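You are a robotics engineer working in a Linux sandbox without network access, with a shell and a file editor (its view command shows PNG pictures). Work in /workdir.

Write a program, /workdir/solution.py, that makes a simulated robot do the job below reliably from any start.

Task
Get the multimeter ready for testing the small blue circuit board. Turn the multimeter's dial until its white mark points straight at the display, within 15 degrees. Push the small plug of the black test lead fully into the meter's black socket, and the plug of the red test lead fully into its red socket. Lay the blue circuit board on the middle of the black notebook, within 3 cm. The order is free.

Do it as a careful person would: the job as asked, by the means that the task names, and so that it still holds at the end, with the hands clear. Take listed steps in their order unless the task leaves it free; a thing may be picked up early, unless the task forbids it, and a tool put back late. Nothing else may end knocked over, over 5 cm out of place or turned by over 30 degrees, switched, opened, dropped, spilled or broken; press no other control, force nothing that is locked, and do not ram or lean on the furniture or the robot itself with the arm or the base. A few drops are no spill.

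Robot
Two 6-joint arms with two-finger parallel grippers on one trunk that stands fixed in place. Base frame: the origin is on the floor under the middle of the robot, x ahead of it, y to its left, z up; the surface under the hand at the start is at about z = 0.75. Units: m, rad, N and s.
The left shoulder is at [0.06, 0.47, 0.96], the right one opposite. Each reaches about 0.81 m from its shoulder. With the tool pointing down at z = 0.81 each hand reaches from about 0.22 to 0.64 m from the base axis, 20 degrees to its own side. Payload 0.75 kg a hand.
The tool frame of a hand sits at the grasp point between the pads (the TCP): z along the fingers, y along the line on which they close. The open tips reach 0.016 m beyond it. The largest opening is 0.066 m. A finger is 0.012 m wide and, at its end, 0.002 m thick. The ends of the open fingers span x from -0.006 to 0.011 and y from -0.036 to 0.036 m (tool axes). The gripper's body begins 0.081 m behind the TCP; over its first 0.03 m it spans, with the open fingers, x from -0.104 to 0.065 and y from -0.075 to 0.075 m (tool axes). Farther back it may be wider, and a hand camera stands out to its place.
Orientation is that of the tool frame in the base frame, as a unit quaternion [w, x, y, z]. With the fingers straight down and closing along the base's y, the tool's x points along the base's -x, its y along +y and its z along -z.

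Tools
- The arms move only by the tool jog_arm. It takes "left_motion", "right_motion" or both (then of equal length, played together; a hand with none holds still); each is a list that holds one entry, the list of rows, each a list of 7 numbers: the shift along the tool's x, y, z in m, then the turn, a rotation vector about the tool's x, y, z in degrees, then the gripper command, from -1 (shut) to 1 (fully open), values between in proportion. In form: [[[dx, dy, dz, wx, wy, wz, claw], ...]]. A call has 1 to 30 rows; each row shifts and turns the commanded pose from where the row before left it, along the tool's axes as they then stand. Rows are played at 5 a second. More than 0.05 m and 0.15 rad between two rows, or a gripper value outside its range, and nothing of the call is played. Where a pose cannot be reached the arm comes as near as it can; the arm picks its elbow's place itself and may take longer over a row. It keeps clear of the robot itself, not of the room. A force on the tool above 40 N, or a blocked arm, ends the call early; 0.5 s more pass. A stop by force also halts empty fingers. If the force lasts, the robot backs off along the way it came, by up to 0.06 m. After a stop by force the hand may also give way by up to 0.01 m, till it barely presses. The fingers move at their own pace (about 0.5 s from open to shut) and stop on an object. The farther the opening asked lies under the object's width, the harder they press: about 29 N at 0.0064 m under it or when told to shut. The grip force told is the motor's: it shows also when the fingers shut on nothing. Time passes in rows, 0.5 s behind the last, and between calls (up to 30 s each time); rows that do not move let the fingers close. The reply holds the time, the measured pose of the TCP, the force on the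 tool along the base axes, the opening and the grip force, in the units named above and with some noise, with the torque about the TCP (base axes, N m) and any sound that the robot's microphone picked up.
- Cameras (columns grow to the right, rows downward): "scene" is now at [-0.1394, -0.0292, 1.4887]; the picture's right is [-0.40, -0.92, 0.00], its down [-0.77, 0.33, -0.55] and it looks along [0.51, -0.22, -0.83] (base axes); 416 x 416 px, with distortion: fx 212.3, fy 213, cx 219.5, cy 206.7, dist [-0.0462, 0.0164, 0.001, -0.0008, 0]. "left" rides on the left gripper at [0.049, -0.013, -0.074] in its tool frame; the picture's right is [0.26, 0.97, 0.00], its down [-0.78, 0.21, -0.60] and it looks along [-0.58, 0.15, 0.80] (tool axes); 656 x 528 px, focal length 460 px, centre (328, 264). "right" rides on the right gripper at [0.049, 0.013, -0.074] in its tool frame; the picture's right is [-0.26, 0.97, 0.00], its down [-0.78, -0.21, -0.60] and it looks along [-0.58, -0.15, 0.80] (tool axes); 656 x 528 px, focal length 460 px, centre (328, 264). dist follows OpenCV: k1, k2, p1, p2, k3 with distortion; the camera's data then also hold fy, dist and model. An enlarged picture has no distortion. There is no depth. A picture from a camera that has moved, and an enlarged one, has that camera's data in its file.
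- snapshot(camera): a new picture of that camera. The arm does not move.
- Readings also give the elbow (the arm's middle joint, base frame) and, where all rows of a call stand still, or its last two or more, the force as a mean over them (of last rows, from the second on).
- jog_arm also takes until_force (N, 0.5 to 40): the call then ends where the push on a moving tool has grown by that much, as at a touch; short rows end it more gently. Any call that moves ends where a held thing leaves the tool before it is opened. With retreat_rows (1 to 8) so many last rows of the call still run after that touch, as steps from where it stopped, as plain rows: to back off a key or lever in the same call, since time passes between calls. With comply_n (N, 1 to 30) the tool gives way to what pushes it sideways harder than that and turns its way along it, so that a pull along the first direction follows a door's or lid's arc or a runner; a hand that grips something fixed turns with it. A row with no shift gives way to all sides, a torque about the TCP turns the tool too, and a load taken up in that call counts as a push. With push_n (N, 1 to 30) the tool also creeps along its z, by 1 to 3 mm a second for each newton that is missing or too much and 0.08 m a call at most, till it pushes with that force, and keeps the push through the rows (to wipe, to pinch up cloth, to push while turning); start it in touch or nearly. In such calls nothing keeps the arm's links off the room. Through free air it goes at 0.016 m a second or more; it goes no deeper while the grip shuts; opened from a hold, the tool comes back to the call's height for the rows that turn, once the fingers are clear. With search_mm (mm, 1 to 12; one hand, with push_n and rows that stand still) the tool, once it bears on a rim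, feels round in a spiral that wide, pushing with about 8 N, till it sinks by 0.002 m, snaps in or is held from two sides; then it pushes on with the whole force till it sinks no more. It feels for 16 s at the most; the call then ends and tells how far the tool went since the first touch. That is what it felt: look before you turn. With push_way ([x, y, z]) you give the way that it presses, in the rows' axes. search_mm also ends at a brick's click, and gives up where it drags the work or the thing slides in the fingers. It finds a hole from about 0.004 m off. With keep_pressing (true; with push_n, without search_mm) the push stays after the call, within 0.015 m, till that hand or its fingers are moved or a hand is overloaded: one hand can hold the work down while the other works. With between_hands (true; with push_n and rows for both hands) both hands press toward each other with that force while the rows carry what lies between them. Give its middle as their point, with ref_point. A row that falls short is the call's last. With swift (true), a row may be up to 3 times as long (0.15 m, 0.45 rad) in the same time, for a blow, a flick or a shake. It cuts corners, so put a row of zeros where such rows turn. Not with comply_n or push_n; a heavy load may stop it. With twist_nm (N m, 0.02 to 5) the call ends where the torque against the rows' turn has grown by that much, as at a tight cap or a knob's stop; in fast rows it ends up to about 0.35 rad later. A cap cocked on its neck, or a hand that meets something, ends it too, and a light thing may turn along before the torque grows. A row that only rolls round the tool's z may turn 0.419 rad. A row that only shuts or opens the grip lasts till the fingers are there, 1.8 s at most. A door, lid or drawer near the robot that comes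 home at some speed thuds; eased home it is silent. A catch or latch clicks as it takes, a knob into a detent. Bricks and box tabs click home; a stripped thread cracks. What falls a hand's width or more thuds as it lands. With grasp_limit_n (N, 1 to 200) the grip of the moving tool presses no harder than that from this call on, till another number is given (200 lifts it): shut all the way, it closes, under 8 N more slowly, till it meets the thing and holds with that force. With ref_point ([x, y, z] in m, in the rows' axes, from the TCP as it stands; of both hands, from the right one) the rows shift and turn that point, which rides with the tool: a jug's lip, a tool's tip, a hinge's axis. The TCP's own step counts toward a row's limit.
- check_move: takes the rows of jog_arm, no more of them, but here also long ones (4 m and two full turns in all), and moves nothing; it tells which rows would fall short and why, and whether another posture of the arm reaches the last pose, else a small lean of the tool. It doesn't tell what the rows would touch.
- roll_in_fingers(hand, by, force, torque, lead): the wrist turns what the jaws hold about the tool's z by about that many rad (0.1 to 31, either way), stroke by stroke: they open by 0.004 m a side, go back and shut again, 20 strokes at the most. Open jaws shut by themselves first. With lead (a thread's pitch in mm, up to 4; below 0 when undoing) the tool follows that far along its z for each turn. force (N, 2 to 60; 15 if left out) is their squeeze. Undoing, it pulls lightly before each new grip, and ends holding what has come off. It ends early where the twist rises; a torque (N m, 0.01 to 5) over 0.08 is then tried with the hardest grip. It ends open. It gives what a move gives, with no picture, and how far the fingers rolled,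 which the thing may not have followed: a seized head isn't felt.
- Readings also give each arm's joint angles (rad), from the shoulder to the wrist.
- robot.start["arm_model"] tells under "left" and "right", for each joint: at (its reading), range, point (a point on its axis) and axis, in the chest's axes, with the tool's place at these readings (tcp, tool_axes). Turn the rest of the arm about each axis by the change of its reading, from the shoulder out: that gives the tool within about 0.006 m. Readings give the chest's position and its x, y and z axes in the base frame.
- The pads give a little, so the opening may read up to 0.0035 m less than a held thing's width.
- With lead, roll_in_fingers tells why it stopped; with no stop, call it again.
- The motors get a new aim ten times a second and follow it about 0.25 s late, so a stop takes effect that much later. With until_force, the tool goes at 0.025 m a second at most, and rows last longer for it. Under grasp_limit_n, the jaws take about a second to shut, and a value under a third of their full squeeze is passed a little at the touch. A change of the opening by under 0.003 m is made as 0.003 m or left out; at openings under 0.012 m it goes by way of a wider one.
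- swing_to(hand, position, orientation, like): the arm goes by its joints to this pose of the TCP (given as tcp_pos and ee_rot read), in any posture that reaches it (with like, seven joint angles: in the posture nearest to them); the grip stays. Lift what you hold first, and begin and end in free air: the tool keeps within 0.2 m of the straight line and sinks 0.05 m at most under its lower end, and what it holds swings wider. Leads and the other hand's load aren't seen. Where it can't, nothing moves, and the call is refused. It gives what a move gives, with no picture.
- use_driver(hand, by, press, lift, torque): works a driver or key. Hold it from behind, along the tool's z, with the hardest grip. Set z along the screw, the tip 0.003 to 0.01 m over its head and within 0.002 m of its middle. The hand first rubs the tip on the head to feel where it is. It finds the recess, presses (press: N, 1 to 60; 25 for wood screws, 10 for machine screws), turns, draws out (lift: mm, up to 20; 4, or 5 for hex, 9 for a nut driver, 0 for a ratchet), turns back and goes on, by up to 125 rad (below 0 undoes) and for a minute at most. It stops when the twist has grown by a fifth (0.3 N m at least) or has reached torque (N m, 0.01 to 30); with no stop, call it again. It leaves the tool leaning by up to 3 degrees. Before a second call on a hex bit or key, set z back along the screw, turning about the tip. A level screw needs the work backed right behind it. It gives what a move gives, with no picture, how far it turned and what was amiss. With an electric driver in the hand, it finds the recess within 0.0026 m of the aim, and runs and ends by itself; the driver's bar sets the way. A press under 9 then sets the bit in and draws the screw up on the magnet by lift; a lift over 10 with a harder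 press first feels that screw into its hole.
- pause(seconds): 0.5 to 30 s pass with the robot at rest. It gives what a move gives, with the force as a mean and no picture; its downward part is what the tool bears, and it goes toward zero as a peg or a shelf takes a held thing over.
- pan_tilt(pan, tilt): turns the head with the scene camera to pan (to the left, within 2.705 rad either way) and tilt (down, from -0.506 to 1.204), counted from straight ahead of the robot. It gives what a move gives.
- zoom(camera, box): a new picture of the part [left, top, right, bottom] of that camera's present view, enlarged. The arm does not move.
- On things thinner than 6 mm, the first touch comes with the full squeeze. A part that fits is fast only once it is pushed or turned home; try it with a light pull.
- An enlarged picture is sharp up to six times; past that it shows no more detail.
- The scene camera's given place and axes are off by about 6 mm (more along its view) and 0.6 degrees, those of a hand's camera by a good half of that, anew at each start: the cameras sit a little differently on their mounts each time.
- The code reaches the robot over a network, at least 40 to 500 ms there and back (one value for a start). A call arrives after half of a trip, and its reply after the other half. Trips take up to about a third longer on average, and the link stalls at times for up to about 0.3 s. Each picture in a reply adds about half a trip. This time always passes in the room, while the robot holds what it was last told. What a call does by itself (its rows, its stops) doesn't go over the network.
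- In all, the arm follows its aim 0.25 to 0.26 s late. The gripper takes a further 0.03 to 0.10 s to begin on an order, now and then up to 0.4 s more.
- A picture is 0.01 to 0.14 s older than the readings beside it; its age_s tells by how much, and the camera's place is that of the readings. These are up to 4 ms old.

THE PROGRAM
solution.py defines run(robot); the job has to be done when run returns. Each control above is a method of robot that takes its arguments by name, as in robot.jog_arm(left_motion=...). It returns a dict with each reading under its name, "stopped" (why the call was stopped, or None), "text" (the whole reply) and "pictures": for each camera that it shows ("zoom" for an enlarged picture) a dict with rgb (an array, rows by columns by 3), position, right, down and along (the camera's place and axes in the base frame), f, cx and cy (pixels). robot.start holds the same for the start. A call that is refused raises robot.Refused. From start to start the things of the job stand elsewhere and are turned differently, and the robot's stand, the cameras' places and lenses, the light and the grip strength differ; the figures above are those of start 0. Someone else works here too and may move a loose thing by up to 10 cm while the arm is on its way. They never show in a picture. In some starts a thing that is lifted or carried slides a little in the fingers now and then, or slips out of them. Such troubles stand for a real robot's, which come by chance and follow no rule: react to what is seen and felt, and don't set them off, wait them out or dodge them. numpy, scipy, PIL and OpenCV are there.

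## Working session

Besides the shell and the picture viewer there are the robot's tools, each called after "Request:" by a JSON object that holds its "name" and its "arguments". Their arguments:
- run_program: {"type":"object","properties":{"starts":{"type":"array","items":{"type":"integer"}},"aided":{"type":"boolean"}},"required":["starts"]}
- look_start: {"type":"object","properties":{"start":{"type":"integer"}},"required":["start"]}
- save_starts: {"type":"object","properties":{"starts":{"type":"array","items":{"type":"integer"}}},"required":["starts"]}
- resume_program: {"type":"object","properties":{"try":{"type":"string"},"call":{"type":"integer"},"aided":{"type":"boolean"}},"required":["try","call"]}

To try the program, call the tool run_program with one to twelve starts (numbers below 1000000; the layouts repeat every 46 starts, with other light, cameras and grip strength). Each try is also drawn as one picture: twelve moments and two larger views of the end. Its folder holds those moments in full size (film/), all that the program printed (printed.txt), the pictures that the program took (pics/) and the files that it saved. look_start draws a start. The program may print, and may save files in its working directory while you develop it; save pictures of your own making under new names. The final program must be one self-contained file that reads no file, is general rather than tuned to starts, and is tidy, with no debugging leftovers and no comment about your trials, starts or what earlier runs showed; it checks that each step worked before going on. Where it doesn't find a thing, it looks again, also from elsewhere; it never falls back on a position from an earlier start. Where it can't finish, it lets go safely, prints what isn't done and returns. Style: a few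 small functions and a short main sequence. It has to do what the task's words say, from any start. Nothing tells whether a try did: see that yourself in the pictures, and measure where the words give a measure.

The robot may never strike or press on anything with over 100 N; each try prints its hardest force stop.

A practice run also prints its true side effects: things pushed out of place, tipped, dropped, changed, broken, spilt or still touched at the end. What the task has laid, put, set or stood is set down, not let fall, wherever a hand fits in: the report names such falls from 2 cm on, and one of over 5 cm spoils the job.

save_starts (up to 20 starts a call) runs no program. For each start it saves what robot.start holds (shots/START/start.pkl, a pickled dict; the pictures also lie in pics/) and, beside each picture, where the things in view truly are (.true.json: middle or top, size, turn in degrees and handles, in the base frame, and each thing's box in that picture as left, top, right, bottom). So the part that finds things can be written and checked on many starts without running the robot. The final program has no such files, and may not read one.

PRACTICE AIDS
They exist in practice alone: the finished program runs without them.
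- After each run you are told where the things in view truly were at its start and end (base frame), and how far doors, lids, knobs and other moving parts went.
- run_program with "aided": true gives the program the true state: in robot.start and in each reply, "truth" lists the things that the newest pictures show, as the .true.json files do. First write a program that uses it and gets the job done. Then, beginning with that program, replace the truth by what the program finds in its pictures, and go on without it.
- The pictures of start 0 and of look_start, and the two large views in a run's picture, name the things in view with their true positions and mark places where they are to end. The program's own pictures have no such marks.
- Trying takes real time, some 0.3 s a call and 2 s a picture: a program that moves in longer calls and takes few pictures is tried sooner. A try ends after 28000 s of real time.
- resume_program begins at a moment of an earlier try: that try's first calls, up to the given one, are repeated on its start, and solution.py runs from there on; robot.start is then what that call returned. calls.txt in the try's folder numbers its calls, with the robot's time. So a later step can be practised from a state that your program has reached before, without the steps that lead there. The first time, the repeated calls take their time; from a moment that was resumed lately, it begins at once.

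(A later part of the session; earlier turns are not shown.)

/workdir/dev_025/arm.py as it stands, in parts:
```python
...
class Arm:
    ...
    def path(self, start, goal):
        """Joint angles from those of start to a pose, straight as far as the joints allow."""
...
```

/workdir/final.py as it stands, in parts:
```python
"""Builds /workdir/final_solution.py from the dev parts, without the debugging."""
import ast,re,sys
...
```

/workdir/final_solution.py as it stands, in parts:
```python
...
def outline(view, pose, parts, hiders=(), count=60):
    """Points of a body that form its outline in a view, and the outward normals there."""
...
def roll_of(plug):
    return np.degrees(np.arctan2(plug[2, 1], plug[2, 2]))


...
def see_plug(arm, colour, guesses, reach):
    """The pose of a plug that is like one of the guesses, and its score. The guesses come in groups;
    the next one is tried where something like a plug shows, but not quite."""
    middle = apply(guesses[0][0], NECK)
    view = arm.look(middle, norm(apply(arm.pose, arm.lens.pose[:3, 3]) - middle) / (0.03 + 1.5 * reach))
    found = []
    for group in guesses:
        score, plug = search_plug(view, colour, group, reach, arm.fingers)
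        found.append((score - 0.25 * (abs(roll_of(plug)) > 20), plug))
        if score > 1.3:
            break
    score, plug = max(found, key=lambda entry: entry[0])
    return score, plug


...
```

```bash
cd /workdir && cat > /tmp/ed3.py <<'EOF'
import sys; sys.path.insert(0,'/workdir'); from ed import *
p='/workdir/dev/lead.py'
sub(p,'''        found.append((score - 0.25 * (abs(roll_of(plug)) > 20), plug))
''','''        doubt = np.interp(abs(roll_of(plug)), [18, 22, 130, 160], [0, 0.25, 0.25, 0.75])
        found.append((score - doubt, plug))
''')
sub(p,'''    the next one is tried where something like a plug shows, but not quite."""
''','''    the next one is tried where something like a plug shows, but not quite. A toppled pose needs a
    better fit, and most of all an inverted one, which from above has an upright plug's outline."""
''')
EOF
python3 /tmp/ed3.py && ./mk.sh xlib.py main.py && python3 final.py && cp -r dev dev_079 && cp final_solution.py solution.py && sed -n 1,330p solution.py
```

```text
unused top set()
unused attrs set()
long meter_sketch 28
long fit_outline 24
long search_plug 27
long turn_dial 24
long hand_over 23
long take 24
no doc ['__init__', '__init__', '__init__', '__init__']
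1770 lines 163 functions
"""Gets the multimeter ready: turns its dial to the display, plugs in both test leads, and lays the blue
circuit board on the notebook. The main sequence is `run`, at the end.

Each step looks first, does the next thing that is needed, and is repeated till it sees its work done.
Things are found with the head's camera and measured with a hand's camera. Poses are 4 x 4 matrices in
the base frame; lengths are in m, joint angles in rad and other angles in degrees.
"""
import re
from contextlib import suppress
from itertools import product

import cv2
import numpy as np
from scipy.ndimage import gaussian_filter1d
from scipy.optimize import least_squares
from scipy.spatial.transform import Rotation

MM = 0.001
DESK = 0.75
UP = np.array([0.0, 0.0, 1.0])
PLATE_EDGE, PLATE_TOP = 0.18, 0.83  # x and z of the front edge of the robot's own plate


class Trouble(Exception):
    """A step went wrong and may be tried again."""


def cheapest(options, lack):
    """Of tuples that begin with a cost, the rest of the cheapest."""
    options = sorted(options, key=lambda option: option[0])
    if not options:
        raise Trouble(lack)
    return options[0][1:]


def least(options):
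    """The cost of the cheapest of such tuples, or a high one where there is none."""
    return min([option[0] for option in options] + [10])


# ---- Geometry ----


def frame(origin=(0, 0, 0), axes=np.eye(3)):
    pose = np.eye(4)
    pose[:3, :3], pose[:3, 3] = axes, origin
    return pose


def turn(axis, degrees):
    return frame(axes=Rotation.from_euler(axis, degrees, degrees=True).as_matrix())


def level(origin, yaw=0.0):
    return frame(origin) @ turn("z", yaw)


def heading(pose):
    return np.degrees(np.arctan2(pose[1, 0], pose[0, 0]))


def levelled(pose):
    return level(pose[:3, 3], heading(pose))


def inverse(pose):
    return np.linalg.inv(pose)


def apply(pose, points):
    return np.asarray(points, float) @ pose[:3, :3].T + pose[:3, 3]


def nudged(pose, step):
    """The pose shifted by step[:3] and turned by step[3:], in its own axes."""
    return pose @ frame(step[:3], Rotation.from_rotvec(step[3:]).as_matrix())


def step_to(pose, goal):
    """The step by which a pose is nudged to a goal."""
    change = inverse(pose) @ goal
    return np.r_[change[:3, 3], Rotation.from_matrix(change[:3, :3]).as_rotvec()]


def wrap(degrees):
    return (degrees + 180) % 360 - 180


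def norm(vector):
    return np.linalg.norm(vector, axis=-1)


def grid(*spans):
    """The points of a grid, from first, last and count along each axis."""
    return np.reshape(np.meshgrid(*[np.linspace(*span) for span in spans]), (len(spans), -1)).T


def raised(pose, height):
    return frame(height * UP) @ pose


def backed(pose, distance):
    return pose @ frame(-distance * UP)


def downward(yaw, tilt=0.0):
    """Tool axes with the fingers down, the camera facing along yaw, the tips tilted forward."""
    return turn("z", yaw) @ turn("y", 180 - tilt)


class View:
    """A picture with its camera."""

    def __init__(self, picture):
        axes = np.column_stack([picture["right"], picture["down"], picture["along"]])
        self.pose = frame(picture["position"], Rotation.from_matrix(axes).as_matrix())
        self.rgb = np.asarray(picture["rgb"], np.float32)
        self.f, self.centre = picture["f"], np.array([picture["cx"], picture["cy"]])
        self.size = np.array(self.rgb.shape[1::-1])

    def project(self, points):
        local = apply(inverse(self.pose), points)
        return self.centre + self.f * local[..., :2] / np.maximum(local[..., 2:], MM)

    def on_plane(self, pixels, plane):
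        """Where the rays through these pixels meet a frame's plane z = 0, in that frame."""
        camera = inverse(plane) @ self.pose
        flat = (np.asarray(pixels) - self.centre) / self.f
        rays = np.concatenate([flat, np.ones_like(flat[..., :1])], -1) @ camera[:3, :3].T
        return camera[:3, 3] - rays * camera[2, 3] / rays[..., 2:]

    def plan(self, plane, half, pitch, hiders=()):
        """The plane z = 0 of a frame as seen from straight above, and where it is in view."""
        xs, ys = (np.arange(-round(h / pitch), round(h / pitch) + 1) * pitch for h in half)
        points = apply(plane, np.dstack([*np.meshgrid(xs, -ys), np.zeros((len(ys), len(xs)))]))
        pixels = self.project(points).astype(np.float32)
        blur = 0.4 * self.f * pitch / norm(plane[:3, 3] - self.pose[:3, 3])
        source = cv2.GaussianBlur(self.rgb, (0, 0), max(blur, 0.3))
        image = cv2.remap(source, pixels, None, cv2.INTER_LINEAR, borderMode=cv2.BORDER_REPLICATE)
        free = np.ones(self.size[::-1], np.uint8)
        for part in hiders:
            cv2.fillConvexPoly(free, cv2.convexHull(np.int32(self.project(part))), 0)
        rays = self.pose[:3, 3] - points
        past_plate = points[..., 0] + rays[..., 0] * (PLATE_TOP - points[..., 2]) / rays[..., 2] > PLATE_EDGE
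        return image, (cv2.remap(free, pixels, None, cv2.INTER_NEAREST) > 0) & past_plate


def plan_point(image, pixels, pitch):
    """Plan pixels (column, row) as points of the plan's frame."""
    flat = (np.asarray(pixels, float) - (np.array(image.shape[1::-1]) - 1) / 2) * [pitch, -pitch]
    return np.concatenate([flat, np.zeros_like(flat[..., :1])], -1)


# ---- Seeing the multimeter ----

# The meter's frame lies in its face, on the dial's axis, with y toward the display.
FACE_Z = DESK + 26 * MM
FACE_HALF = (34 * MM, 68 * MM)
FACE_PITCH = 0.25 * MM
BAR_TOP = 11 * MM
STEADY = (0.003, 0.003, 0.001, 0.007, 0.007, 0.02)  # how far its pose may change from one look to the next
SOCKETS = {"red": np.array([14, -34, 0.7]) * MM, "black": np.array([14, -48, 0.7]) * MM}
# What is printed on the meter: word, left, right, foot and top in tenths of a mm from the dial's axis.
WORDS = [("Corvitap", -221, -59, 586, 622), ("MX", 151, 221, 587, 621), ("CONT", -40, 41, 232, 254),
         ("20V", -206, -137, 159, 185), ("200", 132, 185, 162, 183), ("2V", -266, -220, 16, 42),
         ("20k", 203, 254, 19, 40), ("OFF", -208, -132, -185, -158), ("DIODE", 132, 211, -181, -162),
         ("250", -273, -211, -337, -310), ("V", -201, -173, -337, -310), ("MAX", -165, -82, -337, -310),
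         ("V", -49, -20, -344, -313), ("DIGITAL", -241, -118, -422, -401), ("COM", -54, 35, -476, -450),
         ("MULTIMETER", -282, -74, -460, -437), ("2000", -275, -207, -496, -474), ("COUNT", -196, -82, -496, -474)]


def arc(x, y, radius, first=0, last=360):
    angles = np.radians(np.linspace(first, last, 40))
    return np.column_stack([x + radius * np.cos(angles), y + radius * np.sin(angles)])


def meter_sketch(half, pitch):
    """A drawing of the meter's face from straight above, in grey."""
    image = np.full((2001, 2001), 160, np.uint8)

    def line(points, grey=200, width=0.75):
        pixels = [np.int32(np.round(np.multiply(points, [10, -10]) + 1000))]
        cv2.polylines(image, pixels, False, grey, round(width * 10)) if width else cv2.fillPoly(image, pixels, grey)

    def box(left, low, right, high):
        return [(left, low), (right, low), (right, high), (left, high), (left, low)]

    line(box(-33.3, -57.8, 33.3, 65.7), 62, 0)
    line(box(-24.5, 36.4, 24.5, 56.3), 160, 0)
    line(box(-29.4, -25.3, 29.4, 30.2))
    line([(20, -32.8), (25.5, -32.8), (25.5, -46.4), (20, -46.4)])
    for first, last in [(121, 193), (77, 103), (-13, 59), (-58, -32)]:
        line(arc(0, 0, 19.7, first, last), 170, 0.6)
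    for angle in range(-45, 226, 45):
        line([arc(0, 0, radius, angle)[0] for radius in (17.2, 19)], 200, 1.0)
    for x, y, radius, grey in [(14, -34, 5.1, 100), (14, -34, 2.2, 10), (14, -48, 2.2, 10)]:
        line(arc(x, y, radius), grey, 0)
    for word, left, right, low, high in WORDS:
        text = cv2.putText(np.zeros((200, 1200), np.uint8), word, (20, 150), cv2.FONT_HERSHEY_SIMPLEX, 4, 150, 19)
        x, y, width, height = cv2.boundingRect(text)
        place = image[1000 - high:1000 - low, 1000 + left:1000 + right]
        place += cv2.resize(text[y:y + height, x:x + width], place.shape[::-1], interpolation=cv2.INTER_AREA)
    above = View(dict(rgb=np.dstack([image] * 3), position=UP, right=[1, 0, 0], down=[0, -1, 0], along=-UP,
                      f=10000, cx=1000, cy=1000))
    return above.plan(np.eye(4), half, pitch)[0]


def detail(image, pitch, size):
    """Log brightness without what is wider than size."""
    grey = np.log(image.mean(-1) + 25)
    return grey - cv2.GaussianBlur(grey, (0, 0), size / pitch)


def subpixel_peak(scores):
    """The best score, and where it lies from the middle."""
    _, top, _, (x, y) = cv2.minMaxLoc(scores)
    if not (0 < x < scores.shape[1] - 1 and 0 < y < scores.shape[0] - 1):
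        return 0.0, np.zeros(2)
    cuts = np.array([scores[y, x - 1:x + 2], scores[y - 1:y + 2, x]])
    bend = np.minimum(cuts[:, 0] - 2 * cuts[:, 1] + cuts[:, 2], -1e-6)
    return top, [x, y] + (cuts[:, 0] - cuts[:, 2]) / (2 * bend) - (len(scores) - 1) / 2


class Face:
    """The meter's face as a pattern of patches by which its pose is found in a picture."""

    PATCH = 16

    def __init__(self):
        self.pattern = detail(meter_sketch(FACE_HALF, FACE_PITCH), FACE_PITCH, 2 * MM)
        spots = plan_point(self.pattern, np.dstack(np.indices(self.pattern.shape)[::-1]), FACE_PITCH) / MM
        mask = (norm(spots) > 20) & (abs(spots[..., 0]) < 30.5) & (abs(spots[..., 1] - 4) < 58)
        corners = cv2.goodFeaturesToTrack(self.pattern, 120, 0.02, 12, mask=np.uint8(mask), blockSize=13)
        self.corners = np.int32(corners[:, 0])
        self.points = plan_point(self.pattern, self.corners, FACE_PITCH)

    def matches(self, view, pose, reach):
        """Points of the face and the pixels at which the view shows them."""
        pad = round(reach / FACE_PITCH) + self.PATCH
        image, seen = view.plan(pose, np.add(FACE_HALF, pad * FACE_PITCH), FACE_PITCH)
        now = detail(image, FACE_PITCH, 2 * MM)
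        pairs = []
        for corner in self.corners:
            x, y = corner
            patch = cv2.getRectSubPix(self.pattern, (2 * self.PATCH + 1,) * 2, (float(x), float(y)))
            window = now[y:y + 2 * pad + 1, x:x + 2 * pad + 1]
            score, shift = subpixel_peak(cv2.matchTemplate(window, patch, cv2.TM_CCOEFF_NORMED))
            if score > 0.62 and seen[int(y + pad + shift[1]), int(x + pad + shift[0])]:
                pairs.append([corner, corner + shift])
        points = plan_point(self.pattern, np.reshape(pairs, (-1, 2, 2)), FACE_PITCH)
        return points[:, 0], view.project(apply(pose, points[:, 1]))

    def track(self, view, pose, spread=(0.1, 0.1, 0.1, 0.3, 0.3, 0.3)):
        """The face's pose in the view, from a guess, and the number of patches that agree."""
        guess, agree = pose, 0
        for reach in np.array([6, 3, 1.5, 1]) * MM:
            points, pixels = self.matches(view, pose, reach)
            if len(points) < 5:
                return guess, 0
            scale = norm(pose[:3, 3] - view.pose[:3, 3]) / view.f

            def misses(step):
                moved = nudged(pose, step)
                prior = step_to(guess, moved) / spread
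                return np.r_[(view.project(apply(moved, points)) - pixels).ravel() * scale / (reach / 6), prior]

            fit = least_squares(misses, np.zeros(6), loss="cauchy", x_scale=[1, 1, 1, 20, 20, 20])
            pose = nudged(pose, fit.x)
            agree = np.sum(norm(view.project(apply(pose, points)) - pixels) * scale < 0.35 * MM)
        return pose, agree


def spot_meter(view, guess, reach, yaws, heights=(0,)):
    """Score and pose of the best likeness of the meter's face within reach of a guess."""
    def features(image):
        return np.tanh(4 * detail(cv2.GaussianBlur(image, (0, 0), 0.8), MM, 3 * MM))

    template, found = features(meter_sketch((0.05, 0.08), MM))[15:-15, 18:-18], []
    template -= template.mean()
    energy = np.sum(template ** 2)
    for plane in (raised(guess, height) for height in heights):
        image, seen = view.plan(plane, (reach + 0.075,) * 2, MM)
        image = features(image) * seen
        for yaw in yaws:
            matrix = cv2.getRotationMatrix2D((np.array(image.shape) - 1) / 2, -float(yaw), 1)
            turned = cv2.warpAffine(image, matrix, image.shape)
            spread = cv2.boxFilter(turned ** 2, -1, template.shape[::-1], normalize=False)[65:-65, 32:-32]
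            scores = cv2.matchTemplate(turned, template, cv2.TM_CCORR) / np.sqrt((spread + 0.1 * energy) * energy)
            _, score, _, pixel = cv2.minMaxLoc(scores)
            found.append((score, plane @ turn("z", yaw) @ frame(plan_point(scores, pixel, MM))))
    return max(found, key=lambda entry: entry[0])


def mark_direction(view, meter):
    """The yaw of the dial's white mark in the meter's frame, or None where it does not show."""
    yaws = np.arange(360)
    spots = grid((9 * MM, 14.5 * MM, 12), (-2 * MM, 2 * MM, 3), (BAR_TOP, BAR_TOP, 1))
    pixels = np.float32([view.project(apply(meter @ turn("z", yaw), spots)) for yaw in yaws])
    shade = cv2.remap(np.log(view.rgb.min(-1) + 25), pixels, None, cv2.INTER_LINEAR).reshape(-1, 3, 12)
    stripe = np.percentile(shade[:, 1] - np.maximum(shade[:, 0], shade[:, 2]), 25, axis=1)
    stripe = gaussian_filter1d(stripe, 2, mode="wrap")
    return np.argmax(stripe) if stripe.max() > 0.15 else None


# ---- Outlines of the fingers and of other bodies ----


def ring(radius, along, axis=2, lift=0.0):
    """A circle round the z axis (or, raised by lift, round the x axis), given in mm."""
    x, y = arc(0, 0, radius, 0, 351).T
    points = [x, y, 0 * x + along] if axis == 2 else [0 * x + along, x, y + lift]
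    return np.column_stack(points) * MM


def finger_parts(width):
    """The two fingers as convex point sets in the tool's frame."""
    half = width / MM / 2 + 1
    slices = [(-2.3, 7.9, 2.0, 16), (-11.0, 17.9, 18.0, -29)]
    finger = np.array([[x, half + y, z] for front, back, thick, z in slices
                       for x in (front, back) for y in (0, thick)]) * MM
    return [finger * [1, -1, 1], finger]


def finger_edges(width):
    """Points along the fingers' edges, from their tips to the gripper's body."""
    shares = np.r_[0:0.3:6j, 0.5:2.1:6j][:, None, None]
    return np.vstack([*np.vstack([part[:4] + shares * (part[4:] - part[:4]) for part in finger_parts(width)])])


def hull_of(view, points):
```

Request:
{"name": "run_program", "arguments": {"starts": [207,193,216], "aided": true}}

```text
start 207: the program ran to its end; ended at 354 s after 186 calls; force stops 0; side effects: none; picture: runs/080_start207/film.png
truly, at the start (base frame, m): range dial middle [0.269, 0.049, 0.78], turned to 45.0 degrees (shut 0.0, open 270.0); multimeter middle [0.273, 0.048, 0.763], turned -105.0 degrees; test lead plug middle [0.309, 0.163, 0.757], turned -156.0 degrees; salvaged circuit board middle [0.337, -0.051, 0.754], turned -132.0 degrees; notebook middle [0.535, -0.078, 0.756], turned -7.0 degrees; test probe middle [0.291, -0.21, 0.756], turned -90.0 degrees; spare circuit board middle [0.37, -0.19, 0.754], turned -90.0 degrees; glass fuse middle [0.492, -0.252, 0.757], turned -98.0 degrees; ruler middle [0.426, -0.31, 0.751], turned -90.0 degrees; test probe middle [0.352, 0.24, 0.755], turned -90.0 degrees; blown fuse middle [0.532, -0.254, 0.757], turned -88.0 degrees; test lead middle [0.35, 0.274, 0.753]; small battery middle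 [0.479, 0.188, 0.759], turned -78.0 degrees; test lead middle [0.178, -0.04, 0.691]; case screw middle [0.502, 0.108, 0.756], turned 50.0 degrees; glass fuse middle [0.572, -0.255, 0.757], turned -78.0 degrees
truly, at the end (base frame, m): range dial middle [0.267, 0.056, 0.78], turned to 135.0 degrees (shut 0.0, open 270.0); test lead plug middle [0.215, 0.05, 0.784], turned 75.0 degrees; multimeter middle [0.27, 0.054, 0.763], turned -106.0 degrees; test lead plug middle [0.236, 0.051, 0.784], turned 180.0 degrees; salvaged circuit board middle [0.537, -0.08, 0.767], turned -142.0 degrees; notebook middle [0.535, -0.078, 0.756], turned -7.0 degrees; test lead middle [0.321, 0.255, 0.756]; steel parts dish middle [0.3, -0.43, 0.771], turned -90.0 degrees; test probe middle [0.352, 0.24, 0.755], turned -90.0 degrees; test probe middle [0.291, -0.21, 0.756], turned -90.0 degrees; ruler middle [0.426, -0.31, 0.751], turned -90.0 degrees; spare circuit board middle [0.37, -0.19, 0.754], turned -90.0 degrees; small battery middle [0.461, 0.246, 0.759], turned -87.0 degrees; glass fuse middle [0.492, -0.252, 0.757], turned -98.0 degrees; small battery middle [0.495, 0.245, 0.759], turned -91.0 degrees; small battery middle [0.479, 0.188, 0.759], turned -78.0 degrees
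truly, parts that move: range dial turns from 0 (shut) to 270 (open) degrees: 45 at the start, 44.5 to 135 on the way, 135 at the end
All done.

start 193: the program ran to its end; ended at 388 s after 207 calls; force stops 0; side effects: none; picture: runs/080_start193/film.png
truly, at the start (base frame, m): range dial middle [0.386, 0.045, 0.78], turned to 45.0 degrees (shut 0.0, open 270.0); test lead plug middle [0.315, -0.106, 0.757], turned -32.0 degrees; multimeter middle [0.385, 0.041, 0.763], turned 168.0 degrees; salvaged circuit board middle [0.405, -0.08, 0.754], turned 131.0 degrees; notebook middle [0.59, -0.097, 0.756], turned -78.0 degrees; test lead middle [0.309, 0.236, 0.752]; test probe middle [0.348, 0.24, 0.755], turned -90.0 degrees; test probe middle [0.292, -0.21, 0.755], turned -90.0 degrees; spare circuit board middle [0.37, -0.19, 0.754], turned -90.0 degrees; small battery middle [0.479, 0.188, 0.759], turned -78.0 degrees; small battery middle [0.461, 0.246, 0.759], turned -87.0 degrees; case screw middle [0.502, 0.107, 0.756], turned 50.0 degrees; case screw middle [0.516, 0.097, 0.756], turned -50.0 degrees; small battery middle [0.495, 0.245, 0.759], turned -91.0 degrees; small battery middle [0.524, 0.189, 0.759], turned -98.0 degrees; case screw middle [0.529, 0.106, 0.756], turned 5.0 degrees
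truly, at the end (base frame, m): range dial middle [0.386, 0.046, 0.78], turned to 135.0 degrees (shut 0.0, open 270.0); test lead plug middle [0.375, 0.097, 0.784], turned -13.0 degrees; multimeter middle [0.385, 0.042, 0.763], turned 170.0 degrees; test lead plug middle [0.373, 0.079, 0.784], turned 33.0 degrees; salvaged circuit board middle [0.592, -0.101, 0.767], turned 123.0 degrees; notebook middle [0.59, -0.097, 0.756], turned -78.0 degrees; steel parts dish middle [0.3, -0.43, 0.771], turned -90.0 degrees; test lead middle [0.316, 0.234, 0.756]; test probe middle [0.348, 0.24, 0.755], turned -90.0 degrees; test probe middle [0.292, -0.21, 0.755], turned -89.0 degrees; ruler middle [0.426, -0.31, 0.751], turned -90.0 degrees; spare circuit board middle [0.37, -0.19, 0.754], turned -90.0 degrees; power resistor middle [0.486, -0.358, 0.758], turned -84.0 degrees; small battery middle [0.495, 0.245, 0.759], turned -91.0 degrees; glass fuse middle [0.492, -0.253, 0.757], turned -98.0 degrees; battery tray middle [0.51, 0.22, 0.758], turned -88.0 degrees
truly, parts that move: range dial turns from 0 (shut) to 270 (open) degrees: 45 at the start, 44.3 to 135.3 on the way, 135 at the end
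All done.

start 216: the program ran to its end; ended at 501 s after 209 calls; force stops 0; side effects: none; picture: runs/080_start216/film.png
truly, at the start (base frame, m): range dial middle [0.371, 0.037, 0.78], turned to 45.0 degrees (shut 0.0, open 270.0); test lead plug middle [0.436, -0.148, 0.757], turned 33.0 degrees; multimeter middle [0.37, 0.033, 0.763], turned 162.0 degrees; salvaged circuit board middle [0.445, -0.091, 0.754], turned 40.0 degrees; notebook middle [0.646, -0.135, 0.756], turned -178.0 degrees; test lead middle [0.344, 0.171, 0.756]; spare circuit board middle [0.42, -0.24, 0.754], turned -90.0 degrees; test probe middle [0.342, -0.26, 0.755], turned -90.0 degrees; test probe middle [0.398, 0.19, 0.755], turned -90.0 degrees; test lead middle [0.278, -0.046, 0.747]; small battery middle [0.511, 0.196, 0.759], turned -87.0 degrees; small battery middle [0.529, 0.138, 0.759], turned -78.0 degrees; glass fuse middle [0.542, -0.303, 0.757], turned -98.0 degrees; ruler middle [0.476, -0.36, 0.751], turned -90.0 degrees; small battery middle [0.545, 0.195, 0.759], turned -91.0 degrees; case screw middle [0.552, 0.057, 0.756], turned 50.0 degrees
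truly, at the end (base frame, m): range dial middle [0.371, 0.038, 0.78], turned to 135.0 degrees (shut 0.0, open 270.0); test lead plug middle [0.376, 0.093, 0.784], turned -124.0 degrees; multimeter middle [0.37, 0.034, 0.763], turned 162.0 degrees; test lead plug middle [0.364, 0.071, 0.784], turned 43.0 degrees; salvaged circuit board middle [0.635, -0.131, 0.767], turned 28.0 degrees; notebook middle [0.646, -0.135, 0.756], turned -178.0 degrees; test probe middle [0.342, -0.26, 0.755], turned -90.0 degrees; test lead middle [0.347, 0.173, 0.758]; steel parts dish middle [0.35, -0.48, 0.771], turned -90.0 degrees; test probe middle [0.398, 0.19, 0.755], turned -90.0 degrees; spare circuit board middle [0.42, -0.24, 0.754], turned -90.0 degrees; ruler middle [0.476, -0.36, 0.751], turned -90.0 degrees; small battery middle [0.511, 0.196, 0.759], turned -87.0 degrees; glass fuse middle [0.542, -0.303, 0.757], turned -98.0 degrees; test lead middle [0.321, -0.014, 0.764]; small battery middle [0.545, 0.195, 0.759], turned -91.0 degrees
truly, parts that move: range dial turns from 0 (shut) to 270 (open) degrees: 45 at the start, 44.3 to 135.1 on the way, 135 at the end; computer power button slides from 0 (shut) to 2 (open) mm: -0 at the start, -0 to -0 on the way, -0 at the end
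All done.
```

```bash
cd /workdir && grep -n "truth\|trace\|keep(\|note(\|spy\|open(\|pickle\|dbg\|print" solution.py; sed -n 330,385p solution.py; awk '/---- The dial/,/def course/' solution.py; tail -45 solution.py
```

```text
163:# What is printed on the meter: word, left, right, foot and top in tenths of a mm from the dial's axis.
1740:        print(f"Trouble: {trouble}.")
1769:    print("Not done: " + ", ".join(left) + "." if left else "All done.")
def hull_of(view, points):
    """The order of the points round their outline in a view, and their pixels."""
    pixels = view.project(points)
    order = cv2.convexHull(np.float32(pixels), returnPoints=False).ravel()
    return np.r_[order, order[0]], pixels


def covered(view, parts, pixels, margin=0.0):
    """Which pixels lie within the outline of one of the convex parts."""
    inside = np.zeros(pixels.shape[:-1], bool)
    for part in parts:
        order, corners = hull_of(view, part)
        edges = np.diff(corners[order], axis=0)
        normals = edges[:, ::-1] * [1, -1] / (norm(edges)[:, None] + 1e-9)
        inside |= (pixels @ normals.T - np.sum(corners[order[:-1]] * normals, 1)).max(-1) < margin
    return inside


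def outline(view, pose, parts, hiders=(), count=60):
    """Points of a body that form its outline in a view, and the outward normals there."""
    placed = [apply(pose, part) for part in parts]
    points, normals = [], []
    for k, part in enumerate(parts):
        order, corners = hull_of(view, placed[k])
        edges = np.diff(corners[order], axis=0)
        lengths = np.r_[0, np.cumsum(norm(edges))]
        stations = (np.arange(count) + 0.5) / count * lengths[-1]
        edge = edges[np.searchsorted(lengths, stations) - 1]
        on = np.column_stack([np.interp(stations, lengths, column) for column in part[order].T])
        pixels = view.project(apply(pose, on))
        free = ~covered(view, placed[:k] + placed[k + 1:], pixels, 1) & ~covered(view, hiders, pixels, 3)
        free &= ((pixels > 2) & (pixels < view.size - 3)).all(1)
        points.append(on[free])
        normals.append((edge[:, ::-1] * [1, -1] / norm(edge)[:, None])[free])
    return np.vstack(points), np.vstack(normals)


def edges_near(shade, pixels, normals, reach):
    """How far along each normal the shade falls off most steeply, and by how much."""
    along = np.linspace(-reach, reach, 41)
    spots = np.float32(pixels[:, None] + normals[:, None] * along[:, None])
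    profile = cv2.remap(shade, spots, None, cv2.INTER_LINEAR, borderMode=cv2.BORDER_REPLICATE)
    fall = -gaussian_filter1d(profile, 1.5, order=1, mode="nearest") * 3.8
    peak = np.argmax(fall * np.exp(-0.5 * (along / reach) ** 2), 1).clip(1, 39)
    low, top, high = (fall[range(len(peak)), peak + k] for k in (-1, 0, 1))
    fine = np.clip((low - high) / (2 * np.minimum(low - 2 * top + high, -1e-6)), -1, 1)
    return along[peak] + fine * reach / 20, np.clip(top, 0, None)


def fit_outline(view, shade, guess, parts, spread, reaches, hiders=()):
    """Moves a body from its guessed pose, by about `spread` at most, till its outline lies on the
    edges of `shade` (1 on the body, 0 off it). Gives the pose and the share of outline that fits."""
    pose = guess
    scale = view.f / norm(apply(guess, parts[0][0]) - view.pose[:3, 3])
    for reach in np.multiply(reaches, scale):
        points, normals = outline(view, pose, parts, hiders)
    bench.seated.pop(colour, None)
    carry_plug(bench, colour, plug)
    return False


# ---- The job ----


def attempt(bench, step, *details):
    """The result of a step. After trouble of any kind there is none: the hands let go safely."""
    try:
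        if bench.in_doubt:
            bench.find_meter()
        return step(bench, *details)
    except Exception as trouble:
        print(f"Trouble: {trouble}.")
        bench.let_go()
        return None


def persist(bench, step, *details):
    """Repeats a step till it sees its work done, and tells whether it did."""
    for bench.tries in range(8):
        if attempt(bench, step, *details):
            return True
    return False


def run(robot):
    """Dial, board and plugs; then looks all four over again, as a later step may have undone an earlier one."""
    bench = Bench(robot)
    persist(bench, turn_dial)
    persist(bench, lay_board, True)
    colours = sorted(SOCKETS, key=lambda colour: attempt(bench, precedence, colour) or 1)
    steps = {f"the {colour} plug": (plug_in, colour) for colour in colours}
    steps |= {"the blue board": (lay_board,), "the dial": (turn_dial,)}
    for _ in range(2):
        grips = [arm.gripped_at for arm in bench.arms]
        left = [name for name, step in steps.items() if not persist(bench, *step)]
        if all(arm.gripped_at is grip for arm, grip in zip(bench.arms, grips)):
            break
    for arm in bench.arms:
        with suppress(Trouble):
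            bench.park(arm)
    print("Not done: " + ", ".join(left) + "." if left else "All done.")
```

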